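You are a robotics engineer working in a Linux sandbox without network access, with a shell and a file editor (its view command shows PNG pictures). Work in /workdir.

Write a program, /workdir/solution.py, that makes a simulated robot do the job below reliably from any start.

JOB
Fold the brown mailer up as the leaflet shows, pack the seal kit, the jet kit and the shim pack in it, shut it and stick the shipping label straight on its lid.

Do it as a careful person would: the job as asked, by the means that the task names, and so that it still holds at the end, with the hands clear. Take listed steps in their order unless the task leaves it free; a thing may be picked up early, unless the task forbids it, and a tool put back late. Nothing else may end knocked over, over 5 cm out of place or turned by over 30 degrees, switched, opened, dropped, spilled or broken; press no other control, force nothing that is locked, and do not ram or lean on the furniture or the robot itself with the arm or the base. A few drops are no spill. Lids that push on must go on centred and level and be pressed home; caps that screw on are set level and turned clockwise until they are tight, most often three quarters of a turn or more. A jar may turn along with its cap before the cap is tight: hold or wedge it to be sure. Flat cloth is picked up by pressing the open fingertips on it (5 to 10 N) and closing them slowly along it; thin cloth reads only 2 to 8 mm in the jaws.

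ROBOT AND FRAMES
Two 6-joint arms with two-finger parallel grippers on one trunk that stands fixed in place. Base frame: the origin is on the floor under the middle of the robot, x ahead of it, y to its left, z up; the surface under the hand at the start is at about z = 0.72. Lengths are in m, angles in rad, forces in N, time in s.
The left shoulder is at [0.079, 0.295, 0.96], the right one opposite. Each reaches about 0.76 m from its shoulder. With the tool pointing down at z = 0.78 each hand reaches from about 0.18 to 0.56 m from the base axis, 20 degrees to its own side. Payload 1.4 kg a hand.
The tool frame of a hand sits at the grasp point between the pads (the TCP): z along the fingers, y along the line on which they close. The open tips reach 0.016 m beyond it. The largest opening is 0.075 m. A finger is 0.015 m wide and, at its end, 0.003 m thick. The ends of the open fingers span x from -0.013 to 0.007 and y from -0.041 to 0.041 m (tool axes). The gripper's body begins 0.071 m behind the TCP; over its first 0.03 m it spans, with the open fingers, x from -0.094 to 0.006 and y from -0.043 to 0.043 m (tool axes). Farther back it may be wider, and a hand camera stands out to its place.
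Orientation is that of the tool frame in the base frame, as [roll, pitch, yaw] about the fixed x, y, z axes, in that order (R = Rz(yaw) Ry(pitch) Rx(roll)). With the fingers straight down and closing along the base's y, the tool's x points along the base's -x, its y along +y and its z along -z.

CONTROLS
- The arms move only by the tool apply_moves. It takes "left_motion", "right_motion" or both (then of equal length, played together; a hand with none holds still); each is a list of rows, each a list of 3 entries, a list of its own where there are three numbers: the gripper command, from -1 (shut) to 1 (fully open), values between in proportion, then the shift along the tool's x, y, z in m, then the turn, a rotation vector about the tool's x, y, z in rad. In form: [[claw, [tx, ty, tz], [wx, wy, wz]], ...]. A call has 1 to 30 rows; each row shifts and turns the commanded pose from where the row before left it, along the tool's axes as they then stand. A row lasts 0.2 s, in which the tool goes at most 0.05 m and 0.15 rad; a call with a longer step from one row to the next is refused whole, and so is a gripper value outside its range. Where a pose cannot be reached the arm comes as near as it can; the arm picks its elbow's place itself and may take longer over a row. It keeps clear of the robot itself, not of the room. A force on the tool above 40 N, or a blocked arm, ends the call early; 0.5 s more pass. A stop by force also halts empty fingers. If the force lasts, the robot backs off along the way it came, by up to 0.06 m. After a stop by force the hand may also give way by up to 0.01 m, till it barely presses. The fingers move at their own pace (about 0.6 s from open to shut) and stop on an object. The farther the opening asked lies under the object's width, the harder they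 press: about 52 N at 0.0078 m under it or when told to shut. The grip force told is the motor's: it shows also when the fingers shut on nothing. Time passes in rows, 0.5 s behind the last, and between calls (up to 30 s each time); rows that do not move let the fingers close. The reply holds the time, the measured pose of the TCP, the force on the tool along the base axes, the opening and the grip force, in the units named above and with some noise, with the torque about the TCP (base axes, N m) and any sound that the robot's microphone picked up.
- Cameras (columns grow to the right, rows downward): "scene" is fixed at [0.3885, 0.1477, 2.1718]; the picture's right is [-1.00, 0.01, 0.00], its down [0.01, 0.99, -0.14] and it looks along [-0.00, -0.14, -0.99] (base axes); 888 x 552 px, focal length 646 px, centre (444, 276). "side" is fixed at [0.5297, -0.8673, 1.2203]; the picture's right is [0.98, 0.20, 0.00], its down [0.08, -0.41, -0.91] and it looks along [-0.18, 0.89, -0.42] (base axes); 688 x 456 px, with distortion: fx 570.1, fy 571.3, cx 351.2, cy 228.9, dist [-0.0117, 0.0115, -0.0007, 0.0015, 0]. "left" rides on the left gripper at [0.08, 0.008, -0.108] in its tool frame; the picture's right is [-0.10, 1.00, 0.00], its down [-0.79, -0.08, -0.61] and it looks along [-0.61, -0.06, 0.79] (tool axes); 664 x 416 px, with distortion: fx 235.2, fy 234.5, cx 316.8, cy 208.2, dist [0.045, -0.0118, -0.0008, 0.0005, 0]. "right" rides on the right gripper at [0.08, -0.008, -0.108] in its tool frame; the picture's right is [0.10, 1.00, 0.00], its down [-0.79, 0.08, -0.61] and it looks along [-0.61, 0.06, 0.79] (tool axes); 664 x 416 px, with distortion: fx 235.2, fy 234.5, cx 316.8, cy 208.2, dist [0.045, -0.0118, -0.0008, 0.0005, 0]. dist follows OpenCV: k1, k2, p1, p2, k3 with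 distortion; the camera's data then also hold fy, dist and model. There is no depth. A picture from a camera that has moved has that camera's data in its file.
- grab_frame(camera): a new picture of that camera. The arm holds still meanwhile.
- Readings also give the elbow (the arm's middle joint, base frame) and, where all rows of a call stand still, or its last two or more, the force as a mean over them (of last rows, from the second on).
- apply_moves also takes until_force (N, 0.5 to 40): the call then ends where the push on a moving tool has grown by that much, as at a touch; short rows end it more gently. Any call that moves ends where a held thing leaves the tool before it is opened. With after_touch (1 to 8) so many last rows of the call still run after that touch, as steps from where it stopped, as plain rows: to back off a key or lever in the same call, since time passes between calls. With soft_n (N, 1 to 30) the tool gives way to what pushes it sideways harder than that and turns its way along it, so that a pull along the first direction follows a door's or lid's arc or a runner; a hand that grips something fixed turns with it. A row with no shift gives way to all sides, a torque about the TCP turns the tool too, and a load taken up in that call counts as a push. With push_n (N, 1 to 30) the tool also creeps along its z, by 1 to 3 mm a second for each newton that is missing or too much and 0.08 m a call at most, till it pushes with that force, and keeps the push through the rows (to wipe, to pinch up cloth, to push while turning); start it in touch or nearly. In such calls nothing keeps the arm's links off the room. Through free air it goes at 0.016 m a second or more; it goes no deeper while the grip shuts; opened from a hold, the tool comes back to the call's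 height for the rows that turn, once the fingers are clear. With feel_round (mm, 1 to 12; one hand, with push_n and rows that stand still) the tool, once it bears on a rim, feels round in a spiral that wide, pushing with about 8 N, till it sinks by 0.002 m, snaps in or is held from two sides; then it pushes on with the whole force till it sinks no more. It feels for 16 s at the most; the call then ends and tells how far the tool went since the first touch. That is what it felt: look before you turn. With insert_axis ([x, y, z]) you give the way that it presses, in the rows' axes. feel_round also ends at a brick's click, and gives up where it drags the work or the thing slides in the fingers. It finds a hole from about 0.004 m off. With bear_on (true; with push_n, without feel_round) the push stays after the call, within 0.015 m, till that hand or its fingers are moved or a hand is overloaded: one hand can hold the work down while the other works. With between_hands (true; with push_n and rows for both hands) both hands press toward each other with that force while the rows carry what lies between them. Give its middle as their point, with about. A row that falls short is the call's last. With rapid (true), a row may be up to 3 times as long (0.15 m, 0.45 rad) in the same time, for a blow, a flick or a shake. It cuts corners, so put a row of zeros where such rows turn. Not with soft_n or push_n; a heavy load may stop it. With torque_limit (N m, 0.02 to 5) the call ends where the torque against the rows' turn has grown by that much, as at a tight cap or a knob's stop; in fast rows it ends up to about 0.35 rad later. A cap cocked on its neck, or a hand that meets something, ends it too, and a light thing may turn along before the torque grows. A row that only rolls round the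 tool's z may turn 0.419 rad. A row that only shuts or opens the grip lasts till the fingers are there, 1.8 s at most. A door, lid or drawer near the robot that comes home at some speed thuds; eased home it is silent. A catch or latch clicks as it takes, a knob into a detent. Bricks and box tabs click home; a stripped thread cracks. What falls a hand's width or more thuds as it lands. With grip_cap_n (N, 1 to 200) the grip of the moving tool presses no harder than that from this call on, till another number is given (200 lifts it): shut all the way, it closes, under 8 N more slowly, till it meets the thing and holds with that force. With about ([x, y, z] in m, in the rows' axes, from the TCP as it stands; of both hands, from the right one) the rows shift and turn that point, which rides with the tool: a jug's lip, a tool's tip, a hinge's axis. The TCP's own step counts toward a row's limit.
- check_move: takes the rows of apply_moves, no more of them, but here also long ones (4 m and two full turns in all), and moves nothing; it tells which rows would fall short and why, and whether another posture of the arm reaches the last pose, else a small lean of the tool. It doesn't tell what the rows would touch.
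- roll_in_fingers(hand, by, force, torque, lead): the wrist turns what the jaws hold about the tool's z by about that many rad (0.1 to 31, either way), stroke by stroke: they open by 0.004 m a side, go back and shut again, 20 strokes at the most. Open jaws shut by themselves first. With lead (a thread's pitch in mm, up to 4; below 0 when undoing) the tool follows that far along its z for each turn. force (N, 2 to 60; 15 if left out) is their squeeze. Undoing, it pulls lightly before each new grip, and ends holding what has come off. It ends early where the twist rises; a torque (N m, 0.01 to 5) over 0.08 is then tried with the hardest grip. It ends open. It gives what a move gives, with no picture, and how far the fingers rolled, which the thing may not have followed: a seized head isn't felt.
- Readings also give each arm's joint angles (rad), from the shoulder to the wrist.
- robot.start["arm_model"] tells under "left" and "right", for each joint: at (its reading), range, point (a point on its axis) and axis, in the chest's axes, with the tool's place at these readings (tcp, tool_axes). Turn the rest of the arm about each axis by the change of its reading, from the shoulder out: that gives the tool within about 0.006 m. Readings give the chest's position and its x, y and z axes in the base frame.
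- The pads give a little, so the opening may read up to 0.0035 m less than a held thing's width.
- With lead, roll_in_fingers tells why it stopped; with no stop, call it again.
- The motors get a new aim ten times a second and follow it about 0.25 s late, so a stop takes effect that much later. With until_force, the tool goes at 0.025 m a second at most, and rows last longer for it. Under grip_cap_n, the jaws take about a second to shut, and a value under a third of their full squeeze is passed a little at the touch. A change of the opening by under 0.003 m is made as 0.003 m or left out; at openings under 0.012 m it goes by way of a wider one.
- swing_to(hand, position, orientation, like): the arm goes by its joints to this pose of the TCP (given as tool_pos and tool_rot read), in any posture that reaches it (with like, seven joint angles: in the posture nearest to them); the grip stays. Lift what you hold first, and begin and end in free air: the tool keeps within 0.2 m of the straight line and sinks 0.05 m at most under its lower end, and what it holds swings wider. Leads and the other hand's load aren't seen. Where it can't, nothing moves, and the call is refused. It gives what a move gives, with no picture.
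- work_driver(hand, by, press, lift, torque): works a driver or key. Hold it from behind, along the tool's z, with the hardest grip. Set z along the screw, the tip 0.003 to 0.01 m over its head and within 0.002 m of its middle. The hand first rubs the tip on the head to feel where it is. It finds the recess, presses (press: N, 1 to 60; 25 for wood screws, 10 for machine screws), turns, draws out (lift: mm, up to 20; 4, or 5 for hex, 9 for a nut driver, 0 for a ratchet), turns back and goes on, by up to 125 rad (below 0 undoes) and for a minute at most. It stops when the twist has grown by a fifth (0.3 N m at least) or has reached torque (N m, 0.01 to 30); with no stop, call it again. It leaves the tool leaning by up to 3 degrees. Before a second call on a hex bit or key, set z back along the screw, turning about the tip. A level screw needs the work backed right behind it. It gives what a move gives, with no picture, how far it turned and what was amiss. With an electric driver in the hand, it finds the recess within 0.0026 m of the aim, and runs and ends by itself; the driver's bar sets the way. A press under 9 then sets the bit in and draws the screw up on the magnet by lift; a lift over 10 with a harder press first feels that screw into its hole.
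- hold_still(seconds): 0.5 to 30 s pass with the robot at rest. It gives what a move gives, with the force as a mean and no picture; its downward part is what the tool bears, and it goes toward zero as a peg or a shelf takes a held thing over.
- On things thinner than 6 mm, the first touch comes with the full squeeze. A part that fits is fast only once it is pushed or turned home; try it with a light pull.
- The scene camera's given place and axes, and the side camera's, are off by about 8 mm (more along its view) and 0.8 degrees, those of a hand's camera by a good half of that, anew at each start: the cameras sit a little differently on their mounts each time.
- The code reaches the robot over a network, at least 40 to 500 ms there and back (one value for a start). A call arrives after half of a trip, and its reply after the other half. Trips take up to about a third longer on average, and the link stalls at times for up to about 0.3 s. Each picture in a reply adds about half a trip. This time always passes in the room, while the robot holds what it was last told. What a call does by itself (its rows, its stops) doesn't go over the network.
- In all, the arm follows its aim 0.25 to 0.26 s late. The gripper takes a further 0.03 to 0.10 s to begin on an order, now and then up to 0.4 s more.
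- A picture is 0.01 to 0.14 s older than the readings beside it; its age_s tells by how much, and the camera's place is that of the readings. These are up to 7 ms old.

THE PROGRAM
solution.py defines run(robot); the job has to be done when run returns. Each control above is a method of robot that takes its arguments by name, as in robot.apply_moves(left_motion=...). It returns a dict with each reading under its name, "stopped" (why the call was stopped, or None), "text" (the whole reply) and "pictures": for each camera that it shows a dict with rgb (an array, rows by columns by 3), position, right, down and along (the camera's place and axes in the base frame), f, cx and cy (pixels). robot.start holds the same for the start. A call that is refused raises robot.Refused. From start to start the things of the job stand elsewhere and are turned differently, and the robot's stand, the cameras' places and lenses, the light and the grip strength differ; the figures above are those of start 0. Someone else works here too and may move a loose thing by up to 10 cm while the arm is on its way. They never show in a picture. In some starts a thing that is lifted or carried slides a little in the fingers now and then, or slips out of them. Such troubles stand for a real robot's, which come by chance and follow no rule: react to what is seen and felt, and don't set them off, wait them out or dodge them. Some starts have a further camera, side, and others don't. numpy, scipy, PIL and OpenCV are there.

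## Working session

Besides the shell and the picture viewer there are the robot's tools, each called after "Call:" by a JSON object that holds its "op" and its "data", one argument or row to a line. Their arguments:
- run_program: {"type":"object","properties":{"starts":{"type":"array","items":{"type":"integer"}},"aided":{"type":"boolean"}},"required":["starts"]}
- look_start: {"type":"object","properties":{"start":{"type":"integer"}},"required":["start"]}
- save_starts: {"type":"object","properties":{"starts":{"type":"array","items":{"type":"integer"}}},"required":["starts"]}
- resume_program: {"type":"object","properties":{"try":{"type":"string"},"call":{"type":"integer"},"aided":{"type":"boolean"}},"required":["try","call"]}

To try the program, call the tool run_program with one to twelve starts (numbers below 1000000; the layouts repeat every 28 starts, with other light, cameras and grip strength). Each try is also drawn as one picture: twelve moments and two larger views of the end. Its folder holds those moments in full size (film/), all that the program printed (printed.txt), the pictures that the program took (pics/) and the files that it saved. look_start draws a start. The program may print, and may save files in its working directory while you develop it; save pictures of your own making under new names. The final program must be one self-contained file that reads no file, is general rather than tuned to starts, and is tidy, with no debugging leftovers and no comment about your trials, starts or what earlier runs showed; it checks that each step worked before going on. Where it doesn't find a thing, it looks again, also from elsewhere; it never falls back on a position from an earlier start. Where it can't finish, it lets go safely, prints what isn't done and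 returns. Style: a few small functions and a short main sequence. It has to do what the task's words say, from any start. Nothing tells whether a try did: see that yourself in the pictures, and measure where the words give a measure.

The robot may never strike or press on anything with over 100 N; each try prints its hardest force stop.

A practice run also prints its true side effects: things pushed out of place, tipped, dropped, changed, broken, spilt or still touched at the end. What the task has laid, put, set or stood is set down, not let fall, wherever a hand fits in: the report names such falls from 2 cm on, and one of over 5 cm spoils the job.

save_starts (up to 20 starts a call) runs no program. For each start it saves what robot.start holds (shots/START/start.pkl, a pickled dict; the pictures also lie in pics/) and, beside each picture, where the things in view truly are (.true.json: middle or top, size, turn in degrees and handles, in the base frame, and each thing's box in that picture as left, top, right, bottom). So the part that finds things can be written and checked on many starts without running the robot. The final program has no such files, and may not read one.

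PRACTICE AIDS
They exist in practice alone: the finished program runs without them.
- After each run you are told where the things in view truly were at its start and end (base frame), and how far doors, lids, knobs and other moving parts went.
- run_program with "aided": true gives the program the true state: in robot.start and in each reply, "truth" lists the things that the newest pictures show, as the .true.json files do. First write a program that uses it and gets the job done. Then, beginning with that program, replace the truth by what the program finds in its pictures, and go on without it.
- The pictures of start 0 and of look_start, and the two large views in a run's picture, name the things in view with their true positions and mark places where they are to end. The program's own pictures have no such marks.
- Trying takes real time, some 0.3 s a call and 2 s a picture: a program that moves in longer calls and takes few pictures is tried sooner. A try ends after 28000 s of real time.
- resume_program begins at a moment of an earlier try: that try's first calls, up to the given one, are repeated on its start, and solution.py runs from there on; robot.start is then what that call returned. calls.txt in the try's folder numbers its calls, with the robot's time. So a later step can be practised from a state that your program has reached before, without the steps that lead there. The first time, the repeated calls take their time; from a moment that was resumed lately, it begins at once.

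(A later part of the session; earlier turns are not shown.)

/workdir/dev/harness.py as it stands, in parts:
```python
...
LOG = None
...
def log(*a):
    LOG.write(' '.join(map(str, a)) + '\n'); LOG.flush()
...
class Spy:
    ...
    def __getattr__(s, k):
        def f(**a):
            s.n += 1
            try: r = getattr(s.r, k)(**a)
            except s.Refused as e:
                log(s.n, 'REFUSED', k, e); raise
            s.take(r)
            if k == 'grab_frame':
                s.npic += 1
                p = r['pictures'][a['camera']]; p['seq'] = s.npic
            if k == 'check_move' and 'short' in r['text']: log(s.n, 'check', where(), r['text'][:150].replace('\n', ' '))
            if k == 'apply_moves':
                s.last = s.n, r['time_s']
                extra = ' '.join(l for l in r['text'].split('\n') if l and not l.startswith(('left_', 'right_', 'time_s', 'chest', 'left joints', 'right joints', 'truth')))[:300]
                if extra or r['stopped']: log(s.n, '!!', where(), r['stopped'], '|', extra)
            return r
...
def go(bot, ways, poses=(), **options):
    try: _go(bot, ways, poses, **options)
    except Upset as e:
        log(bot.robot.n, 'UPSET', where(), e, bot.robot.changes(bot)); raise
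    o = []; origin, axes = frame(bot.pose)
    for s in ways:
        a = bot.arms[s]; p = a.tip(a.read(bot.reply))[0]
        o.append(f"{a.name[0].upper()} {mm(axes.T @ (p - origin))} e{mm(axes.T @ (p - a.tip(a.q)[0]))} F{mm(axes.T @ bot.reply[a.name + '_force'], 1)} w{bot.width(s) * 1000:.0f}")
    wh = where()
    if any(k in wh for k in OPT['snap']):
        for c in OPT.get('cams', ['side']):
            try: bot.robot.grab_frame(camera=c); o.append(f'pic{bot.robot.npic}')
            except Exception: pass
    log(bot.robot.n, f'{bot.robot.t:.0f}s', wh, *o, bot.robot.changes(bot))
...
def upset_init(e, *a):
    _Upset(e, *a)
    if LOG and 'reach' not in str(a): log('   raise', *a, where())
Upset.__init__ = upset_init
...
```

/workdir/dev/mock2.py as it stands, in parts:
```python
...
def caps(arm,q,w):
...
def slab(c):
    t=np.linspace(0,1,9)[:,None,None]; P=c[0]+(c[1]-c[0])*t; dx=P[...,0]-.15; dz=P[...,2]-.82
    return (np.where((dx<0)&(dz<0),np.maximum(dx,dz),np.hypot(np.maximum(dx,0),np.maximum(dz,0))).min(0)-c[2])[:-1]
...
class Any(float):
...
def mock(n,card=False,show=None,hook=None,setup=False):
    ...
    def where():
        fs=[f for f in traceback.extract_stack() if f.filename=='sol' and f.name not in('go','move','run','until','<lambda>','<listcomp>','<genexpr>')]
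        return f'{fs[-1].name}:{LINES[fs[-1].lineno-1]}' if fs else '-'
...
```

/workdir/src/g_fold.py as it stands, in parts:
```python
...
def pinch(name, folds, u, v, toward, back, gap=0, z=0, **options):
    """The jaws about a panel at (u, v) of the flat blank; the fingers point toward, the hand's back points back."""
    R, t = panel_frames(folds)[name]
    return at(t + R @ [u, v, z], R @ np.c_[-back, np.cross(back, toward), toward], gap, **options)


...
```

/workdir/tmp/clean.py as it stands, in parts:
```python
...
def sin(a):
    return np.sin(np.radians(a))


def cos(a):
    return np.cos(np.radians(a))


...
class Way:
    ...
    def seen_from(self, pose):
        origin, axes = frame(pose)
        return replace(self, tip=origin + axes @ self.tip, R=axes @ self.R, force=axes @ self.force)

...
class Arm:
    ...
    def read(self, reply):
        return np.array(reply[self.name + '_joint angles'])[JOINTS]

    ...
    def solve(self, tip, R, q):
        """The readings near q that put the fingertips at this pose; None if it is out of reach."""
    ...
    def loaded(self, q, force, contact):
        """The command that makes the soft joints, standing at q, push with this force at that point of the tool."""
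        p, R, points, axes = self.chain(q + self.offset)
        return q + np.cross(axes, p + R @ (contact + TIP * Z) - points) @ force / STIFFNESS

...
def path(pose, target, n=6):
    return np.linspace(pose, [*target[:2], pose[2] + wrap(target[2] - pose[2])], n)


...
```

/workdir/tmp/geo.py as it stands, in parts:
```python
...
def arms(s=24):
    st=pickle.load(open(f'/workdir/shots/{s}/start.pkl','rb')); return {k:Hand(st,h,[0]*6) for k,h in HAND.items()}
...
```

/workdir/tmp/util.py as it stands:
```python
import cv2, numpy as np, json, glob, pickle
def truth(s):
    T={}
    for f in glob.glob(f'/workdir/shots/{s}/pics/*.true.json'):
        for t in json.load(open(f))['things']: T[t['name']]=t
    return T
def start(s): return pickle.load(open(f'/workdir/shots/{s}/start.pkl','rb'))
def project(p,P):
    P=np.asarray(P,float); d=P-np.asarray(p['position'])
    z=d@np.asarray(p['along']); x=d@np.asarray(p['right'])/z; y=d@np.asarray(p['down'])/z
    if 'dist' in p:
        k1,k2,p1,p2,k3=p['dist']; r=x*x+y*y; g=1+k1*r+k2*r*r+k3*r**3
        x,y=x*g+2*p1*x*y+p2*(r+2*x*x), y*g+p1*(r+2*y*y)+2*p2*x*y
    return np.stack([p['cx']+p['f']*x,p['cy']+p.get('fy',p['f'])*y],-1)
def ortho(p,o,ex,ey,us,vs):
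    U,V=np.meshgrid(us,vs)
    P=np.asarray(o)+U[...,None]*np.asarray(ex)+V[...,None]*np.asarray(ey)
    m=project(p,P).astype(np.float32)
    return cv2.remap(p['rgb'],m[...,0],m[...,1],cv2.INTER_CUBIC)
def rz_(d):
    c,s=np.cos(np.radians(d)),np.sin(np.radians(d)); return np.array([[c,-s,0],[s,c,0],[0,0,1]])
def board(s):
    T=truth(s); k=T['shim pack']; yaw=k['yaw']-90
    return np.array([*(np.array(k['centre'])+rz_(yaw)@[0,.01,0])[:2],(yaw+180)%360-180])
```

```bash
cd /workdir; grep -hE -B3 "!!" runs/075_start{25,23,13}/log.txt | sed 's/ [a-z_]*\/\([a-z_]*:\)/ \1/' | cut -c1-230; for s in 3 18 13 25 23; do echo == $s; dev/lg 075_start$s 6 | grep -E "overfold|LOOK" | head -16 | cut -c1-130; done
```

```text
141 271s straddle:911 L -40,-92,6 e-0,-9,2 F1,-7,8 w75 M-2,8,2/0
142 272s straddle:911 L -41,-86,6 e-1,-3,3 F-1,-7,6 w75 M-2,14,2/-1
143 279s straddle:919 L -39,-88,3 e1,-14,2 F2,-6,22 w74 M-2,14,2/-1 F=2
144 !! straddle:921 stopped in row 9 (left hand): the held thing left the tool; the commanded pose is now the measured one | stopped in row 9 (left hand): the held thing left the tool; the commanded pose is now the measured one
--
160 314s overfold_front_wall:1055 L 8,-155,52 e-0,14,-6 F-0,2,3 w2 M33,-77,1/1 B=35
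161 317s overfold_front_wall:1058 L -30,-21,40 e-0,4,-4 F-2,-3,6 w2 M-4,17,1/0 F=129
162 318s overfold_front_wall:1059 L -33,-17,27 e-2,-4,-8 F2,4,10 w13 M-4,17,1/0 F=136 rfe=-2 lfe=-2
163 !! overfold_front_wall:1060 stopped in row 5 (left hand): the force on the tool passed its limit at 197 N (the readings are from after the stop); the commanded pose is now the measured one | stops so far: 1, the hardest at 197
   raise stopped in row 5 (left hand): the force on the tool passed its limit at 197 N (the readings are from after the stop); the commanded pose is now the measured one overfold_front_wall:1060
163 UPSET overfold_front_wall:1060 stopped in row 5 (left hand): the force on the tool passed its limit at 197 N (the readings are from after the stop); the commanded pose is now the measured one M-7,41,2/-2 F=91
164 !! back_off:637 None | stops so far: 1, the hardest at 197 N
164 323s back_off:637 R 183,71,195 e0,-1,-5 F-1,-1,-2 w62 M-7,41,1/-2
165 !! back_off:638 None | stops so far: 1, the hardest at 197 N
165 324s back_off:638 R 183,71,195 e0,-1,-5 F-1,-0,-0 w62 M-7,41,1/-2
166 !! back_off:637 None | stops so far: 1, the hardest at 197 N
166 327s back_off:637 L -44,-34,33 e-1,-2,-7 F0,0,-2 w27 M-8,45,13/-3/T11 F=72
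167 !! back_off:638 None | stops so far: 1, the hardest at 197 N
167 328s back_off:638 L -43,-36,163 e0,-4,-7 F-1,-1,-2 w27 M-10,21,39/2/T37 F=66
168 !! look:656 None | stops so far: 1, the hardest at 197 N
--
   LOOK#14 pic59 386,65/-88.0 moved 27,12/2.0 err 6,3/0.0 F 92>87(66?) rfe -40>-1(-1) lfe -40>1(-1) cpu 0.9
   ck 168
==== 7 fold the front ears call 168 sim 331 real 527
172 !! press:887 None | stops so far: 1, the hardest at 197 N
172 337s press:887 L -156,3,3 e-1,4,0 F1,1,12 w30 M3,-19,2/-0
173 !! act:1094 None | stops so far: 1, the hardest at 197 N
173 342s act:1094 R 116,-86,54 e-1,2,3 F-1,-0,1 w74 M3,-19,2/-0
174 !! act:1095 None | stops so far: 1, the hardest at 197 N
174 344s act:1095 R 138,-65,51 e3,-16,-2 F1,-6,1 w2 M4,-14,2/2 rfe=23
175 !! act:1100 None | stops so far: 1, the hardest at 197 N
175 350s act:1100 R 73,-65,57 e10,-10,4 F4,-1,4 w2 M4,-11,5/3/T2 F=91 rfe=161 low=2
176 !! act:1101 None | stops so far: 1, the hardest at 197 N
176 355s act:1101 R 96,-31,120 e-1,-1,-1 F1,-2,-1 w30 M4,-11,2/3 F=72 rfe=89 low=-0
177 !! look:656 None | stops so far: 1, the hardest at 197 N
177 360s look:656 R 220,-8,171 e-0,-0,1 F-1,-1,0 w50 L -221,8,168 e-1,1,-2 F1,-1,0 w50 M4,-11,2/3
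   LOOK#15 pic62 367,59/-85.4 moved -19,-6/2.6 err -8,-1/-0.4 rfe 91>81(89) F 87>73(72?) cpu 1.1
   ck 177
181 !! press:887 None | stops so far: 1, the hardest at 197 N
181 366s press:887 R 156,-1,3 e1,-1,0 F-1,-0,11 w30 M-0,8,1/0
182 !! act:1097 None | stops so far: 1, the hardest at 197 N
183 !! act:1097 None | stops so far: 1, the hardest at 197 N
183 374s act:1097 L -136,-48,50 e-1,1,-2 F-1,-1,0 w0 M-0,8,1/0
   raise missed the ear act:1099
184 !! back_off:637 None | stops so far: 1, the hardest at 197 N
184 377s back_off:637 R 155,-1,30 e-0,-1,-3 F-0,-0,-1 w42 M-0,8,2/0
185 !! back_off:638 None | stops so far: 1, the hardest at 197 N
185 378s back_off:638 R 156,-1,166 e1,-1,-4 F0,-1,-4 w42 M-0,8,2/0 F=69
186 !! back_off:637 None | stops so far: 1, the hardest at 197 N
186 381s back_off:637 L -137,-50,78 e-2,-1,-5 F-0,1,-0 w25 M-0,8,2/0
187 !! back_off:638 None | stops so far: 1, the hardest at 197 N
187 382s back_off:638 L -136,-50,166 e-1,-1,-4 F-1,-1,-2 w25 M-0,8,2/0
188 !! look:656 None | stops so far: 1, the hardest at 197 N
188 388s look:656 R 218,-17,171 e-1,0,1 F0,-1,0 w50 L -221,19,169 e-1,1,-1 F-0,-1,0 w50 M-0,8,2/0
   LOOK#16 pic65 366,58/-85.4 moved -0,-1/0.0 err -9,-2/-0.4 lfe 1>-0(-2) F 73>70(69?) cpu 1.1
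   ck 188
192 !! press:887 None | stops so far: 1, the hardest at 197 N
192 394s press:887 R 154,-0,4 e-1,-0,1 F0,0,12 w30 M-1,9,1/0
193 !! act:1094 None | stops so far: 1, the hardest at 197 N
193 400s act:1094 L -118,-84,49 e-1,4,-2 F0,-1,1 w75 M-1,9,1/0
194 !! act:1095 None | stops so far: 1, the hardest at 197 N
194 401s act:1095 L -137,-48,50 e-2,0,-2 F-1,-3,1 w2 M-1,8,3/0/T1 lfe=24
195 !! act:1100 None | stops so far: 1, the hardest at 197 N
195 408s act:1100 L -60,-54,48 e3,0,-4 F4,1,0 w2 M-1,8,2/0 F=86 lfe=165
196 !! act:1101 None | stops so far: 1, the hardest at 197 N
196 412s act:1101 L -100,-31,117 e-3,-1,-4 F0,-0,-2 w30 M-1,8,1/0 F=72 lfe=91
197 !! look:656 None | stops so far: 1, the hardest at 197 N
--
   LOOK#17 pic68 366,58/-85.2 moved -1,-0/0.2 err -8,-2/-0.2 lfe 91>85(91) F 70>73(72?) cpu 1.1
   ck 197
==== 8 square the blank again call 197 sim 417 real 652
201 !! drag:865 None | stops so far: 1, the hardest at 197 N
201 423s drag:865 R 146,1,5 e1,1,2 F-0,-0,5 w0 L -147,3,4 e-2,3,1 F-3,-3,8 w0 M-1,8,1/0
202 !! drag:871 None | stops so far: 1, the hardest at 197 N
202 426s drag:871 R 150,9,5 e3,8,2 F-1,-3,5 w0 L -147,25,6 e-4,9,3 F-1,-3,4 w0 M-2,15,1/-1
203 !! look:656 None | stops so far: 1, the hardest at 197 N
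--
   LOOK#18 pic71 402,53/-91.1 moved 7,1/-1.1 err -8,-1/-0.1 cpu 0.4
   ck 203
==== 9 roll the left side call 203 sim 431 real 671
207 !! take_ear:984 None | stops so far: 1, the hardest at 197 N
207 438s take_ear:984 R 99,67,55 e0,0,0 F-1,3,1 w2 M-1,8,2/0
208 !! act:1167 None | stops so far: 1, the hardest at 197 N
208 440s act:1167 R 100,27,41 e1,-3,-3 F1,-0,4 w2 M-2,9,2/0 B=81
209 !! look:656 None | stops so far: 1, the hardest at 197 N
209 442s look:656 L -221,-3,169 e-1,1,-1 F1,-1,-1 w50 M-2,9,1/0
   LOOK#19 pic73 402,54/-91.4 moved 0,1/-0.3 err -9,-1/-0.4 B 83>80(81) cpu 0.3
   ck 209
212 !! roll_side:1126 None | stops so far: 1, the hardest at 197 N
212 448s roll_side:1126 L -199,-12,36 e5,3,6 F-2,1,-1 w0 R 97,25,41 e-3,-3,-2 F1,-0,4 w2 M-2,6,2/1 B=84 low=7 lwt=8 liw=42
213 !! roll_side:1135 None | stops so far: 1, the hardest at 197 N
213 452s roll_side:1135 L -118,5,97 e6,-3,1 F-1,-1,2 w30 R 95,25,40 e-5,-3,-3 F2,-1,3 w2 M-5,7,2/0 low=83 lwt=6 liw=35
214 !! roll_side:1135 None | stops so far: 1, the hardest at 197 N
214 453s roll_side:1135 L -109,1,77 e-5,-7,-5 F-4,-2,5 w59 R 95,23,40 e-5,-3,-2 F2,0,4 w2 M-4,6,1/1 low=92 lfe=98 lbe=108 lwt=41 liw=54
215 !! roll_side:1135 None | stops so far: 1, the hardest at 197 N
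215 454s roll_side:1135 L -94,4,53 e-3,-4,-2 F-2,-3,5 w66 R 92,20,38 e-8,-5,-3 F3,-3,4 w2 M-8,5,1/0 lfe=94 lbe=95 lwt=33 liw=90
216 !! roll_side:1135 None | stops so far: 1, the hardest at 197 N
216 455s roll_side:1135 L -90,20,47 e2,11,16 F-1,-6,14 w50 R 95,22,38 e-5,-3,-2 F-1,1,4 w2 M-12,10,1/-3 B=87 rfe=84 low=90 lfe=91 rbe=85 lbe=92 lwt=27 liw=102
217 !! roll_side:1135 None | stops so far: 1, the hardest at 197 N
217 457s roll_side:1135 L -86,32,47 e12,24,26 F-6,-6,12 w38 R 102,25,38 e2,0,-3 F-0,4,1 w2 M-4,18,1/-5 lwt=24 liw=114
218 !! latch_side:1144 None | stops so far: 1, the hardest at 197 N
218 459s latch_side:1144 L -83,36,48 e19,22,28 F-4,-8,14 w39 M-2,21,1/-6 lfe=90 lwt=26 liw=111
219 !! latch_side:1145 None | stops so far: 1, the hardest at 197 N
219 461s latch_side:1145 L -84,35,42 e18,21,27 F-5,-11,26 w39 M-1,22,1/-6
220 !! latch_side:1149 None | stops so far: 1, the hardest at 197 N
220 463s latch_side:1149 L -85,33,40 e17,19,25 F-4,-10,32 w38 M-1,22,1/-6
221 !! latch_side:1149 None | stops so far: 1, the hardest at 197 N
221 465s latch_side:1149 L -86,34,39 e16,20,24 F-3,-10,29 w37 M-1,22,1/-6 lwt=28 liw=112
222 !! latch_side:1149 None | stops so far: 1, the hardest at 197 N
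222 468s latch_side:1149 L -87,33,36 e15,19,21 F-3,-9,31 w35 M-1,22,1/-6 lwt=31
223 !! latch_side:1149 None | stops so far: 1, the hardest at 197 N
223 470s latch_side:1149 L -87,33,34 e15,19,19 F-3,-8,30 w33 M-1,22,1/-6 lwt=34 liw=114
224 !! latch_side:1149 None | stops so far: 1, the hardest at 197 N
224 472s latch_side:1149 L -90,31,29 e12,17,14 F-3,-5,29 w29 M-1,22,1/-6 lwt=39
225 !! latch_side:1149 None | stops so far: 1, the hardest at 197 N
225 474s latch_side:1149 L -91,32,27 e11,18,12 F-3,-5,28 w24 M-1,22,1/-6 lwt=44 liw=116
226 !! latch_side:1149 None | stops so far: 1, the hardest at 197 N
226 477s latch_side:1149 L -96,30,20 e6,16,5 F-4,2,24 w13 M-1,22,1/-6 rfe=83 lbe=90 lwt=54 liw=123
227 !! latch_side:1149 stopped in row 3 (left hand): the force on the tool passed its limit at 73 N (the readings are from after the stop); the commanded pose is now the measured one | stops so far: 2, the hardest at 197 N stopped
   raise stopped in row 3 (left hand): the force on the tool passed its limit at 73 N (the readings are from after the stop); the commanded pose is now the measured one latch_side:1149
227 UPSET latch_side:1149 stopped in row 3 (left hand): the force on the tool passed its limit at 73 N (the readings are from after the stop); the commanded pose is now the measured one M-1,22,2/-6 lwt=45
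228 !! back_off:637 None | stops so far: 2, the hardest at 197 N
228 481s back_off:637 R 107,25,64 e1,-3,-5 F0,1,-1 w25 M-1,22,1/-6
229 !! back_off:638 None | stops so far: 2, the hardest at 197 N
229 482s back_off:638 R 107,24,165 e1,-3,-5 F1,-1,-3 w25 M-1,22,1/-6 F=81 B=83
230 !! back_off:637 stopped in row 1 (left hand): the held thing left the tool; the commanded pose is now the measured one | stops so far: 2, the hardest at 197 N stopped in row 1 (left hand): the held thing left the tool; the com
   raise stopped in row 1 (left hand): the held thing left the tool; the commanded pose is now the measured one back_off:637
230 UPSET back_off:637 stopped in row 1 (left hand): the held thing left the tool; the commanded pose is now the measured one M-1,23,2/-5 lwt=54
231 !! look:656 None | stops so far: 2, the hardest at 197 N
--
   LOOK#20 pic76 443,77/-98.9 moved 41,23/-7.5 err 15,-5/0.1 low 90>70(51) lwt 85>55(24) liw 95>80(73) B 90>30(83?) cpu 0.7
   ck 231
234 UPSET take_ear:984 the right hand cannot reach M-2,-16,37/-0/T35
235 !! back_off:637 None | stops so far: 2, the hardest at 197 N
235 491s back_off:637 R 247,-5,197 e-0,-2,-3 F-0,-1,-1 w62 M-2,-16,37/-0/T35
236 !! back_off:638 None | stops so far: 2, the hardest at 197 N
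236 492s back_off:638 R 247,-4,197 e-0,-1,-3 F-0,-0,-1 w62 M-2,-16,37/-0/T35
237 !! back_off:637 None | stops so far: 2, the hardest at 197 N
237 495s back_off:637 L -186,-72,196 e1,-1,-4 F-2,1,-1 w62 M-2,-16,37/-0/T35
238 !! back_off:638 None | stops so far: 2, the hardest at 197 N
238 496s back_off:638 L -186,-72,196 e1,-1,-4 F-0,0,-1 w62 M-2,-16,37/-0/T35
239 !! look:656 None | stops so far: 2, the hardest at 197 N
--
   LOOK#21 pic79 438,91/-100.2 moved -5,14/-1.4 err 10,9/-1.2 low 70>64(51) lwt 55>54(24) liw 80>80(73) B 30>29(83?) cpu 0.7
   ck 239
==== FAILED 9 GiveUp('the left side does not lock')
243 !! back_off:637 None | stops so far: 2, the hardest at 197 N
243 501s back_off:637 R 232,33,197 e0,-1,-3 F-0,0,-1 w62 M11,-8,37/1/T35
244 !! back_off:638 None | stops so far: 2, the hardest at 197 N
244 502s back_off:638 R 232,33,197 e0,-1,-3 F0,1,-0 w62 M11,-8,37/1/T35
245 !! back_off:637 None | stops so far: 2, the hardest at 197 N
245 505s back_off:637 L -199,-45,197 e2,-1,-3 F1,-1,-2 w62 M11,-8,37/1/T35
246 !! back_off:638 None | stops so far: 2, the hardest at 197 N
--
   ck 28
==== 2 lay the blank square call 28 sim 41 real 58
32 46s drag:865 R 47,77,5 e-1,1,2 F-1,-0,4 w0 L -142,-39,5 e-2,-1,2 F-0,-0,5 w0 M4,3,1/-0
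33 !! drag:871 None | left hand out of reach, approached as far as the arm can: row 10 (row 10: the arm would meet the robot's body; short by 0.004 m and 0.0 rad)
--
38 60s look:656 R 218,-1,162 e-2,-1,-8 F-0,-1,-0 w50 L -229,-17,159 e-9,-17,-11 F0,-2,-1 w50 M18,-31,2/-20
   LOOK#1 pic20 303,-54/-109.5 moved -32,-14/-19.5 err -1,4/0.5 cpu 0.4
   ck 38
42 !! drag:865 stopped in row 18 (left hand): the force on the tool passed its limit at 40 N (the readings are from after the stop); the commanded pose is now the measured one | stops so far: 1, the hardest at 40 N stopped in row 
   raise stopped in row 18 (left hand): the force on the tool passed its limit at 40 N (the readings are from after the stop); the commanded pose is now the measured one drag:865
42 UPSET drag:865 stopped in row 18 (left hand): the force on the tool passed its limit at 40 N (the readings are from after the stop); the commanded pose is now the measured one M4,2,2/-0
43 !! back_off:637 None | stops so far: 1, the hardest at 40 N
43 68s back_off:637 R 74,68,46 e-1,-1,-1 F2,-0,2 w25 M4,2,2/-0
44 !! back_off:638 None | stops so far: 1, the hardest at 40 N
44 69s back_off:638 R 75,66,166 e0,-2,-4 F3,-2,-2 w25 M4,2,2/-0
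45 !! back_off:637 None | stops so far: 1, the hardest at 40 N
45 72s back_off:637 L -140,-45,33 e2,-4,-4 F-1,-1,-2 w25 M1,1,2/-0
46 !! back_off:638 None | stops so far: 1, the hardest at 40 N
46 73s back_off:638 L -139,-43,168 e3,-1,-2 F-1,-1,-1 w25 M1,1,2/-0
47 !! look:656 None | stops so far: 1, the hardest at 40 N
47 76s look:656 R 206,79,171 e1,-0,1 F-1,-2,-1 w50 L -209,-67,169 e0,0,-1 F1,-4,-1 w50 M1,1,2/-0
   LOOK#2 pic23 303,-51/-109.7 moved -0,3/-0.1 err -1,4/0.3 cpu 0.4
   ck 47
51 !! drag:865 None | stops so far: 1, the hardest at 40 N
51 82s drag:865 R 79,70,5 e1,-0,2 F-1,2,4 w0 L -130,-3,5 e-1,1,2 F1,1,7 w0 M3,2,1/-0
52 !! drag:871 None | stops so far: 1, the hardest at 40 N
52 85s drag:871 R 57,106,7 e-5,13,4 F1,-1,0 w0 L -131,-16,5 e-1,1,2 F2,4,7 w0 M3,-29,2/-11
53 !! look:656 None | stops so far: 1, the hardest at 40 N
53 90s look:656 R 220,-2,171 e-0,-2,1 F-0,-0,-0 w50 L -221,-1,167 e-1,-1,-3 F-0,-1,-0 w50 M3,-29,2/-11
   LOOK#3 pic26 305,-40/-100.8 moved -30,0/-10.8 err -1,3/0.2 cpu 0.4
   ck 53
57 !! drag:865 None | stops so far: 1, the hardest at 40 N
57 95s drag:865 R 92,60,5 e1,2,2 F1,-2,6 w0 L -128,17,5 e-3,1,2 F-0,-1,8 w0 M3,2,1/-0
58 !! drag:871 None | stops so far: 1, the hardest at 40 N
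58 98s drag:871 R 81,93,8 e-2,16,5 F0,-3,1 w0 L -127,12,4 e-0,1,1 F4,1,6 w0 M3,-25,1/-9
59 !! look:656 None | stops so far: 1, the hardest at 40 N
59 102s look:656 R 218,-0,171 e-2,-0,1 F-1,-2,-0 w50 L -220,-0,168 e0,-0,-2 F1,1,-0 w50 M3,-25,2/-9
   LOOK#4 pic29 310,-39/-99.2 moved -25,1/-9.2 err -0,4/-0.2 cpu 0.4
   ck 59
63 !! drag:865 None | stops so far: 1, the hardest at 40 N
63 108s drag:865 R 93,57,5 e1,1,2 F-1,0,5 w0 L -125,22,4 e-0,1,1 F-1,-4,7 w0 M4,1,1/0
64 !! drag:871 None | stops so far: 1, the hardest at 40 N
64 111s drag:871 R 85,86,7 e-2,14,4 F0,-2,2 w0 L -126,18,5 e-0,2,2 F2,0,7 w0 M2,-17,2/-7
65 !! look:656 None | stops so far: 1, the hardest at 40 N
65 116s look:656 R 220,-2,172 e-0,-2,2 F-0,-1,-1 w50 L -220,-2,167 e0,-2,-3 F1,-1,-1 w50 M2,-17,2/-7
   LOOK#5 pic32 317,-38/-96.3 moved -18,2/-6.3 err -1,4/0.7 cpu 0.4
< truncated lines 202-508 >
...,5 e-1,0,2 F-1,-1,6 w0 M9,-4,1/-0
261 !! drag:871 None | stops so far: 2, the hardest at 52 N
261 522s drag:871 R 145,39,6 e1,18,3 F-0,-1,2 w0 L -149,25,5 e-3,10,2 F-0,-3,3 w0 M8,6,1/1
262 !! look:656 None | stops so far: 2, the hardest at 52 N
262 527s look:656 R 218,-12,169 e-2,0,-1 F-0,-2,-1 w50 L -221,-13,169 e-1,-1,-1 F1,-3,-1 w50 M9,5,2/1
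   LOOK#27 pic98 447,-41/-89.2 moved 5,-1/0.8 err -0,8/-0.2 cpu 0.4
   ck 262
266 !! overfold_front_wall:1050 None | stops so far: 2, the hardest at 52 N
266 532s overfold_front_wall:1050 R 26,-62,61 e-4,3,4 F-0,0,1 w0 M8,0,2/0
   raise missed the front wall overfold_front_wall:1052
267 !! back_off:637 None | stops so far: 2, the hardest at 52 N
267 534s back_off:637 R 29,-67,82 e-1,-2,-5 F0,0,-4 w25 M8,-2,1/0 F=70
268 !! back_off:638 None | stops so far: 2, the hardest at 52 N
268 536s back_off:638 R 30,-66,166 e0,-1,-4 F1,-1,-2 w25 M8,-2,1/0
269 !! back_off:637 None | stops so far: 2, the hardest at 52 N
269 538s back_off:637 L -221,-15,195 e0,-1,-5 F-0,-0,-1 w62 M8,-2,1/0
270 !! back_off:638 None | stops so far: 2, the hardest at 52 N
270 539s back_off:638 L -221,-15,196 e0,-1,-4 F0,0,-2 w62 M8,-2,1/0
271 !! look:656 None | stops so far: 2, the hardest at 52 N
271 541s look:656 R 222,-20,171 e2,-0,1 F-1,-1,-0 w50 L -220,-13,171 e1,0,1 F-0,1,1 w50 M8,-2,1/0
   LOOK#28 pic101 445,-44/-88.9 moved -2,-3/0.3 err -0,5/0.1 F 86>70(70?) rfe -0>-0(-1) lfe 1>0(-1) cpu 0.9
   ck 271
275 !! overfold_front_wall:1050 None | stops so far: 2, the hardest at 52 N
275 547s overfold_front_wall:1050 R 30,-79,52 e0,2,-2 F0,-2,-1 w2 M5,1,2/-0
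276 !! overfold_front_wall:1053 None | stops so far: 2, the hardest at 52 N
276 548s overfold_front_wall:1053 R 30,-61,56 e-0,0,-1 F-0,-4,3 w2 M5,2,1/-0 F=88
277 !! overfold_front_wall:1055 None | stops so far: 2, the hardest at 52 N
277 550s overfold_front_wall:1055 R 24,-152,56 e-1,9,-1 F2,1,4 w2 M1,-83,1/-1 F=86
277 UPSET overfold_front_wall:1058 the right hand cannot reach M7,8,1/-1
278 !! back_off:637 None | stops so far: 2, the hardest at 52 N
278 553s back_off:637 R 34,-67,84 e4,4,-4 F-2,2,-2 w24 M7,7,2/-1 F=74
279 !! back_off:638 None | stops so far: 2, the hardest at 52 N
279 554s back_off:638 R 35,-67,165 e4,4,-5 F2,-2,-2 w24 M7,7,2/-1
280 !! back_off:637 None | stops so far: 2, the hardest at 52 N
280 557s back_off:637 L -217,79,196 e0,-1,-4 F-0,-1,-1 w62 M7,7,2/-1
281 !! back_off:638 None | stops so far: 2, the hardest at 52 N
281 558s back_off:638 L -217,79,196 e0,-1,-4 F-0,-0,-1 w62 M7,7,2/-1
282 !! look:656 None | stops so far: 2, the hardest at 52 N
--
   LOOK#29 pic104 360,-41/-89.7 moved 6,-2/-0.8 err -1,5/0.3 F 92>74(74?) rfe -40>-1(-1) lfe -40>-0(-1) cpu 0.9
   ck 282
==== FAILED 6 GiveUp('the front wall does not stay up')
286 !! back_off:637 None | stops so far: 2, the hardest at 52 N
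286 564s back_off:637 R 220,-6,195 e2,0,-5 F-0,-0,-1 w62 M5,1,2/-0
287 !! back_off:638 None | stops so far: 2, the hardest at 52 N
287 565s back_off:638 R 220,-6,195 e2,0,-5 F-0,1,-1 w62 M5,1,2/-0
288 !! back_off:637 None | stops so far: 2, the hardest at 52 N
288 567s back_off:637 L -223,-8,197 e-0,-3,-3 F0,-1,-2 w62 M5,1,2/-0
289 !! back_off:638 None | stops so far: 2, the hardest at 52 N
--
208 451s latch_side:1149 L -78,37,46 e24,23,31 F-4,-10,33 w41 M3,19,1/-6
209 453s latch_side:1149 L -78,35,45 e24,21,30 F-3,-11,35 w40 M3,19,1/-6 lwt=19
210 455s latch_side:1149 L -79,34,43 e23,20,28 F-3,-11,35 w40 M3,19,1/-6
211 !! latch_side:1149 stopped in row 2 (left hand): the force on the tool passed its limit at 40 N (the readings are from after the stop); the commanded pose is now the measured one | stops so far: 1, the hardest at 40 N stopped 
   raise stopped in row 2 (left hand): the force on the tool passed its limit at 40 N (the readings are from after the stop); the commanded pose is now the measured one latch_side:1149
211 UPSET latch_side:1149 stopped in row 2 (left hand): the force on the tool passed its limit at 40 N (the readings are from after the stop); the commanded pose is now the measured one M8,23,3/-7/T1 lwt=21
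212 !! back_off:637 None | stops so far: 1, the hardest at 40 N
212 459s back_off:637 R 113,25,65 e-1,-5,-5 F1,1,-2 w25 M13,27,4/-5/T1 liw=111 B=74 lbe=90
213 !! back_off:638 None | stops so far: 1, the hardest at 40 N
213 460s back_off:638 R 110,27,164 e-4,-3,-6 F1,1,-3 w25 M14,28,4/-4/T1 F=73
214 !! back_off:637 None | stops so far: 1, the hardest at 40 N
214 463s back_off:637 L -74,41,74 e-4,-6,-13 F0,-0,-0 w47 M9,26,1/-3 F=70 liw=87 lwt=22 lfe=88 B=69 lbe=88 low=86
215 !! back_off:638 None | stops so far: 1, the hardest at 40 N
215 464s back_off:638 L -75,42,152 e-5,-5,-18 F2,3,-1 w47 M11,26,2/-2 liw=66 lwt=16 lbe=84 low=51
216 !! look:656 None | stops so far: 1, the hardest at 40 N
216 468s look:656 R 214,11,170 e-5,-1,0 F-1,-2,-0 w50 L -222,-18,165 e-2,-6,-5 F1,-1,-0 w50 M11,26,2/-2
   LOOK#19 pic73 424,10/-95.4 moved 23,-16/-2.4 err -2,-4/-0.4 low 90>48(51) lwt 85>40(16) liw 95>59(66) B 90>39(69?) cpu 0.7
   ck 216
220 !! take_ear:984 None | stops so far: 1, the hardest at 40 N
220 475s take_ear:984 R 93,63,51 e-6,-4,-4 F-0,1,1 w2 M-8,-2,2/2 B=41 rbe=91
221 !! act:1167 None | stops so far: 1, the hardest at 40 N
221 478s act:1167 R 96,21,35 e-3,-8,-9 F-1,2,2 w2 M-9,-4,1/0 B=86 rbe=89
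222 !! look:656 None | stops so far: 1, the hardest at 40 N
222 480s look:656 L -224,-27,163 e-5,-6,-7 F1,-1,-0 w50 M-9,-4,1/0
   LOOK#20 pic75 418,14/-95.6 moved -6,4/-0.2 err -3,-5/-0.6 B 83>85(86) cpu 0.3
   ck 222
225 !! roll_side:1126 None | stops so far: 1, the hardest at 40 N
225 486s roll_side:1126 L -203,-27,31 e1,-12,1 F-1,-2,0 w0 R 97,23,34 e-6,-10,-9 F-0,1,3 w2 M-7,-1,1/1 B=88 low=49
226 !! roll_side:1135 None | stops so far: 1, the hardest at 40 N
226 489s roll_side:1135 L -121,-10,84 e3,-18,-12 F-2,-2,2 w30 R 92,20,34 e-11,-13,-9 F1,0,2 w2 M-10,-7,2/3 liw=78 lwt=19 lbe=87 low=67
227 !! roll_side:1135 None | stops so far: 1, the hardest at 40 N
227 490s roll_side:1135 L -99,-11,71 e4,-19,-11 F1,-2,6 w60 R 91,20,34 e-12,-12,-8 F4,-0,2 w2 M-10,-8,1/3 liw=83 lfe=123 lbe=90 low=90
228 !! roll_side:1135 None | stops so far: 1, the hardest at 40 N
228 491s roll_side:1135 L -95,2,70 e-4,-6,14 F-4,-11,24 w65 R 94,20,34 e-8,-10,-7 F2,4,3 w2 M-10,-3,1/-0 rfe=80 liw=80 lwt=22 lfe=127 lbe=117 rbe=87
229 !! roll_side:1135 None | stops so far: 1, the hardest at 40 N
229 493s roll_side:1135 L -91,35,70 e1,27,39 F-3,-7,22 w50 R 100,24,34 e-3,-7,-6 F0,1,4 w2 M-14,21,1/-11 rfe=72 lbe=114 rbe=77
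230 !! roll_side:1135 None | stops so far: 1, the hardest at 40 N
230 494s roll_side:1135 L -93,61,77 e5,53,56 F-2,-3,14 w20 R 102,23,33 e-1,-7,-7 F0,1,5 w2 M-13,22,1/-11 liw=82 lwt=21 lfe=125 lbe=104
231 !! latch_side:1144 None | stops so far: 1, the hardest at 40 N
231 497s latch_side:1144 L -89,70,78 e13,56,58 F0,-0,12 w0 M-13,22,1/-11 lwt=25 lfe=106 lbe=92 low=76
232 !! latch_side:1145 stopped in row 8 (left hand): the arm was blocked; the commanded pose is now the measured one | stops so far: 2, the hardest at 40 N stopped in row 8 (left hand): the arm was blocked; the commanded pose is n
   raise stopped in row 8 (left hand): the arm was blocked; the commanded pose is now the measured one latch_side:1145
232 UPSET latch_side:1145 stopped in row 8 (left hand): the arm was blocked; the commanded pose is now the measured one M-13,22,2/-11 lwt=24 low=65
233 !! back_off:637 None | stops so far: 2, the hardest at 40 N
233 502s back_off:637 R 104,22,61 e2,-3,-4 F1,-1,1 w25 M-13,22,1/-11 liw=85 lfe=93 lbe=95
234 !! back_off:638 None | stops so far: 2, the hardest at 40 N
234 504s back_off:638 R 103,24,166 e1,-1,-4 F2,0,-2 w25 M-13,22,1/-11 B=61
235 !! back_off:637 None | stops so far: 2, the hardest at 40 N
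235 506s back_off:637 L -87,74,103 e-3,-10,-15 F-1,-1,-2 w26 M-13,22,1/-11 liw=74 lwt=17 lfe=91 B=42 lbe=92 low=55
236 !! back_off:638 None | stops so far: 2, the hardest at 40 N
236 507s back_off:638 L -85,76,154 e-1,-8,-16 F-1,0,-1 w26 M-13,22,2/-11 liw=66 low=51
237 !! look:656 None | stops so far: 2, the hardest at 40 N
--
   LOOK#21 pic78 437,20/-107.4 moved 19,6/-11.8 err -4,-5/-0.4 low 90>48(51) lwt 85>40(16) liw 95>59(66) B 90>40(42?) cpu 0.7
   ck 237
==== FAILED 9 GiveUp('the left side does not lock')
241 !! back_off:637 None | stops so far: 2, the hardest at 40 N
241 515s back_off:637 R 221,48,195 e-0,-2,-5 F2,-6,-1 w62 M-6,2,2/0
242 !! back_off:638 None | stops so far: 2, the hardest at 40 N
242 516s back_off:638 R 222,48,195 e0,-1,-5 F-0,0,-0 w62 M-6,2,2/0
243 !! back_off:637 None | stops so far: 2, the hardest at 40 N
243 518s back_off:637 L -198,-85,194 e0,-3,-6 F-1,-0,-1 w62 M-6,2,2/0
244 !! back_off:638 None | stops so far: 2, the hardest at 40 N
== 3
   LOOK#13 pic56 409,50/-90.8 moved 11,-0/-0.8 err -5,5/0.2 F 11>16(14?) rfe 0>-1(0) lfe 0>-0(0)
   LOOK#14 pic59 424,50/-91.6 moved 15,-0/-0.8 err -5,5/0.4 F 27>28(28?) rfe -1>0(0) lfe -0>1(0)
   LOOK#15 pic62 438,52/-90.5 moved -4,1/-0.5 err -5,6/0.5
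171 354s overfold_front_wall:1045 L -31,-100,24 e-1,-3,0 F-1,-1,0 w50 M6,5,2/-1
172 356s overfold_front_wall:1047 L -26,-91,50 e4,-0,1 F0,0,2 w3 M10,-0,6/0/T4 B=38 F=52
173 358s overfold_front_wall:1053 L -28,-68,51 e2,-6,-6 F-1,-2,1 w3 M8,-0,4/-1/T1 F=88
174 360s overfold_front_wall:1055 L 5,-162,55 e2,-7,-2 F0,2,1 w3 M39,-96,5/0/T2
175 362s overfold_front_wall:1058 L -27,-22,39 e3,3,-4 F-1,-2,5 w3 M10,11,1/-2 F=128
176 364s overfold_front_wall:1059 L -36,-24,15 e-6,-10,-20 F3,4,1 w12 M9,25,1/-4 F=116
177 366s overfold_front_wall:1060 L -44,-18,6 e-14,-9,-27 F2,1,10 w16 M8,49,1/-5 F=87
178 369s overfold_front_wall:1061 L -45,-18,4 e-15,-14,-23 F1,-2,20 w16 M8,49,1/-5
179 373s overfold_front_wall:1063 L -45,-17,4 e-15,-16,-16 F2,-2,22 w16 M8,49,2/-5
180 377s overfold_front_wall:1063 L -45,-18,4 e-15,-20,-9 F1,-3,27 w18 M8,49,2/-5
181 380s overfold_front_wall:1064 L -30,-63,125 e-0,-1,-5 F1,1,-1 w40 M11,6,38/6/T36 F=59
   LOOK#16 pic65 350,19/-83.3 moved 12,1/7.1 err 7,13/0.7 F 92>91(59?) rfe -40>-1(0) lfe -40>-8(0)
== 18
   LOOK#13 pic58 427,-44/-90.2 moved 5,0/0.3 err -2,0/-0.2 F 11>12(10?) rfe 0>-0(0) lfe 0>-1(0?)
   LOOK#14 pic61 433,-43/-89.4 moved 6,1/0.7 err -3,1/-0.4 F 23>26(25?) rfe -0>1(0) lfe -1>1(0)
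171 406s overfold_front_wall:1045 R 33,-99,24 e3,-2,-0 F0,-1,1 w50 M1,3,1/0
172 408s overfold_front_wall:1047 R 29,-91,49 e-1,0,0 F-1,1,2 w2 M-3,-2,6/-1/T4 B=39 F=52
173 411s overfold_front_wall:1053 R 30,-67,51 e0,-6,-7 F4,-5,3 w3 M-1,-3,2/-1 F=89
174 413s overfold_front_wall:1055 R 26,-153,55 e-1,-6,-2 F1,0,0 w3 M-6,-88,4/-2/T3 F=87
175 416s overfold_front_wall:1058 R 29,-24,40 e-1,1,-3 F0,-3,5 w2 M-3,10,1/0 F=129
176 418s overfold_front_wall:1059 R 34,-25,24 e4,-12,-11 F-2,-0,5 w12 M-3,12,1/0 F=131
177 420s overfold_front_wall:1060 R 49,-33,9 e19,-25,-24 F-2,-1,10 w15 M-1,21,1/1 F=102
178 424s overfold_front_wall:1061 R 49,-35,8 e19,-31,-20 F-1,-2,22 w18 M-1,21,1/1 F=99
179 427s overfold_front_wall:1063 R 49,-34,8 e19,-33,-13 F-1,-4,24 w18 M-1,21,1/1
180 431s overfold_front_wall:1063 R 49,-34,8 e19,-35,-5 F-3,-4,29 w18 M-1,21,1/1
181 434s overfold_front_wall:1064 R 33,-62,125 e3,-0,-5 F-2,3,-1 w40 M-5,-4,39/-5/T37 B=37 F=64
   LOOK#15 pic64 338,-29/-99.5 moved -3,11/-10.1 err 2,6/-5.5 F 92>116(64?) rfe -40>-20(-0) lfe -40>-15(-0)
== 13
   LOOK#11 pic50 400,39/-89.8 moved 2,-1/-0.2 err -1,-4/0.2 F 11>17(15?) rfe 0>-1(0?) lfe 0>-1(0?)
   LOOK#12 pic53 439,47/-86.0 moved -3,4/4.0 err -1,-3/-0.0
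   LOOK#13 pic56 441,44/-89.3 moved -1,1/0.7 err -1,-3/-0.3
153 312s overfold_front_wall:1045 L -32,-99,24 e-2,-2,-0 F-1,-1,0 w51 M-3,4,2/0 B=38
154 314s overfold_front_wall:1047 L -28,-87,52 e2,4,3 F-2,-2,2 w2 M-2,10,4/1/T3 F=51
155 316s overfold_front_wall:1053 L -28,-59,57 e2,2,0 F-3,-5,4 w2 M-2,9,2/1 F=87
156 318s overfold_front_wall:1055 L -7,-148,59 e0,10,2 F-0,4,2 w2 M20,-77,1/1 F=85 B=36
157 321s overfold_front_wall:1058 L -30,-20,47 e-0,5,3 F-1,-1,8 w2 M-3,9,1/1 F=128
158 323s overfold_front_wall:1059 L -37,-26,23 e-7,-12,-12 F0,-1,9 w13 M-4,19,1/0 F=119
159 325s overfold_front_wall:1060 L -43,-21,7 e-13,-12,-26 F3,3,13 w16 M-6,36,1/-1 F=96
160 328s overfold_front_wall:1061 L -44,-20,6 e-14,-16,-22 F2,-3,23 w16 M-6,36,1/-1
161 331s overfold_front_wall:1063 L -44,-20,6 e-14,-19,-15 F4,-2,25 w15 M-6,36,1/-1
162 335s overfold_front_wall:1063 L -44,-20,5 e-14,-22,-8 F1,-3,29 w15 M-6,36,1/-1
163 338s overfold_front_wall:1064 L -30,-63,125 e0,-1,-5 F0,2,-2 w40 M-0,1,38/6/T35 F=62
   LOOK#14 pic59 364,19/-83.3 moved 9,-0/6.0 err 8,-1/-0.3 F 92>109(62?) rfe -40>-15(-1) lfe -40>-25(-1)
== 25
   LOOK#12 pic53 412,92/-91.0 moved 8,0/-0.6 err -8,-2/-0.0 F 11>18(16?) rfe 0>-0(0?) lfe 0>0(0)
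   LOOK#13 pic56 452,90/-90.0 moved 10,-0/-0.0 err -8,-2/-0.0
157 308s overfold_front_wall:1045 L -30,-92,20 e0,5,-4 F-0,-2,1 w50 M-2,14,2/0 B=38
158 310s overfold_front_wall:1047 L -26,-79,49 e4,12,-0 F1,-1,3 w2 M-2,23,5/1/T3 F=50
159 312s overfold_front_wall:1053 L -27,-53,51 e3,9,-6 F-3,-4,2 w2 M-2,24,2/0 F=86
160 314s overfold_front_wall:1055 L 8,-155,52 e-0,14,-6 F-0,2,3 w2 M33,-77,1/1 B=35
161 317s overfold_front_wall:1058 L -30,-21,40 e-0,4,-4 F-2,-3,6 w2 M-4,17,1/0 F=129
162 318s overfold_front_wall:1059 L -33,-17,27 e-2,-4,-8 F2,4,10 w13 M-4,17,1/0 F=136 rfe=-2 lfe=-2
163 !! overfold_front_wall:1060 stopped in row 5 (left hand): the force on the tool passed its limit at 197 N (the readings are fr
   raise stopped in row 5 (left hand): the force on the tool passed its limit at 197 N (the readings are from after the stop); the
163 UPSET overfold_front_wall:1060 stopped in row 5 (left hand): the force on the tool passed its limit at 197 N (the readings are
   LOOK#14 pic59 386,65/-88.0 moved 27,12/2.0 err 6,3/0.0 F 92>87(66?) rfe -40>-1(-1) lfe -40>1(-1)
== 23
   LOOK#17 pic68 405,-43/-89.4 moved 8,-0/0.5 err -1,4/0.6 F 11>13(12?) rfe 0>0(0) lfe 0>0(0)
   LOOK#18 pic71 412,-42/-89.0 moved 7,1/0.4 err -1,5/0.0 F 24>26(26?) rfe 0>0(0) lfe 0>1(0)
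   LOOK#19 pic74 426,-42/-92.0 moved -16,-2/-2.0 err 0,5/0.0
   LOOK#20 pic77 440,-39/-92.0 moved -2,1/-2.0 err 0,6/-0.0
204 !! overfold_front_wall:1045 None | stops so far: 1, the hardest at 40 N
204 410s overfold_front_wall:1045 R 31,-97,27 e1,-0,3 F0,-1,1 w50 M6,0,2/0 B=38
205 !! overfold_front_wall:1047 None | stops so far: 1, the hardest at 40 N
205 413s overfold_front_wall:1047 R 28,-90,52 e-2,1,3 F-1,0,3 w2 M3,-3,8/-1/T6 F=50
206 !! overfold_front_wall:1053 None | stops so far: 1, the hardest at 40 N
206 414s overfold_front_wall:1053 R 30,-67,53 e-0,-6,-4 F2,-4,2 w2 M4,-3,5/-1/T3 F=87
207 !! overfold_front_wall:1055 None | stops so far: 1, the hardest at 40 N
207 416s overfold_front_wall:1055 R 33,-159,58 e-1,-3,1 F-1,1,1 w2 M7,-95,6/-1/T5 F=85
208 !! overfold_front_wall:1058 None | stops so far: 1, the hardest at 40 N
208 419s overfold_front_wall:1058 R 29,-21,40 e-1,4,-4 F-2,-1,3 w2 M1,13,1/0 F=128
209 !! overfold_front_wall:1059 None | stops so far: 1, the hardest at 40 N
209 420s overfold_front_wall:1059 R 36,-20,18 e6,-6,-17 F-2,0,1 w12 M2,29,2/2 F=113
```

```bash
cd /workdir/dev
python - <<'E'
s=open('harness.py').read()
s=s.replace("'truth')))[:300]","'truth', 'stops so far', 'stopped in')))[:200]").replace("log(s.n, '!!', where(), r['stopped'], '|', extra)","log(s.n, '!!', where(), (r['stopped'] or '')[:90], extra)")
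s=s.replace("log(bot.robot.n, 'UPSET', where(), e, ","log(bot.robot.n, 'UPSET', where(), str(e)[:40], ").replace("if LOG and 'reach' not in str(a): log","if LOG and 'reach' not in str(a) and 'row' not in str(a): log")
open('harness.py','w').write(s)
E
sed -i 's#grep -vE "/look:|^   ck"#grep -vE "/look:| look:|^   ck|back_off|stops so far"#' lg; sed -i 's#| sed .s/ cpu#| grep -v "None | stops" | sed '"'"'s/ cpu#' sm; cat sm
cat > /workdir/tmp/lean.py <<'E'
import sys; sys.path.insert(0,'/workdir/dev')
from mock2 import *
g,bot,warn,W=mock(24,setup=True); g['size_up'](bot); globals().update({k:g[k] for k in 'U V Z cos sin pinch at rx'.split()})
def grip(s,a,u,t): return pinch('front wall',{'front wall':a},s*u,-.1175,V*cos(t)-s*U*sin(t),-s*U*cos(t)-V*sin(t),force=-8*Z)
for s in 1,-1:
  for y in -.04,.02,.05:
    o=[]
    for u in .03,-.03:
      for t in 15,25,35:
        arm=bot.arms[s]; q=arm.solve(*[getattr(grip(s,90,u,t).seen_from((.345,y,-90)),k) for k in('tip','R')],arm.q); best=0; sl=1
        for a in range(90,165,2):
            w=grip(s,a,u,t).seen_from((.345,y,-90)); q=arm.solve(w.tip,w.R,q) if q is not None else None
            if q is None: break
            c=arm.loaded(q,w.force,w.contact)
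            if (c<arm.range[:,0]-.03).any() or (c>arm.range[:,1]+.03).any(): break
            best=a; sl=min(sl,slab(caps(arm,c,0)).min())
        o.append(f'u{u} t{t}: {best} sl{sl*1000:.0f}')
    print(s,y,' | '.join(o))
E
python ../tmp/lean.py
```

```text
#!/bin/bash
# summary of a run's log: dev/sm RUN_START [first step]
sed -n "/==== ${2:-0} /,\$p" /workdir/runs/$1*/log.txt | grep -E "====|LOOK|SURVEY|!!|UPSET|raise|find_|check|REFUSED|Error|TRUTH" | grep -v "None | stops" | sed 's/ cpu.*//' | cut -c1-${3:-170}
1 -0.04 u0.03 t15: 134 sl90 | u0.03 t25: 138 sl86 | u0.03 t35: 144 sl82 | u-0.03 t15: 130 sl89 | u-0.03 t25: 138 sl85 | u-0.03 t35: 144 sl80
1 0.02 u0.03 t15: 130 sl89 | u0.03 t25: 138 sl85 | u0.03 t35: 144 sl80 | u-0.03 t15: 126 sl87 | u-0.03 t25: 134 sl84 | u-0.03 t35: 142 sl79
1 0.05 u0.03 t15: 128 sl88 | u0.03 t25: 136 sl84 | u0.03 t35: 144 sl80 | u-0.03 t15: 122 sl87 | u-0.03 t25: 132 sl83 | u-0.03 t35: 142 sl79
-1 -0.04 u0.03 t15: 130 sl91 | u0.03 t25: 136 sl93 | u0.03 t35: 144 sl90 | u-0.03 t15: 124 sl89 | u-0.03 t25: 132 sl90 | u-0.03 t35: 142 sl90
-1 0.02 u0.03 t15: 134 sl93 | u0.03 t25: 138 sl95 | u0.03 t35: 144 sl89 | u-0.03 t15: 130 sl91 | u-0.03 t25: 136 sl93 | u-0.03 t35: 144 sl90
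-1 0.05 u0.03 t15: 134 sl94 | u0.03 t25: 138 sl97 | u0.03 t35: 144 sl89 | u-0.03 t15: 132 sl92 | u-0.03 t25: 138 sl94 | u-0.03 t35: 144 sl90
```

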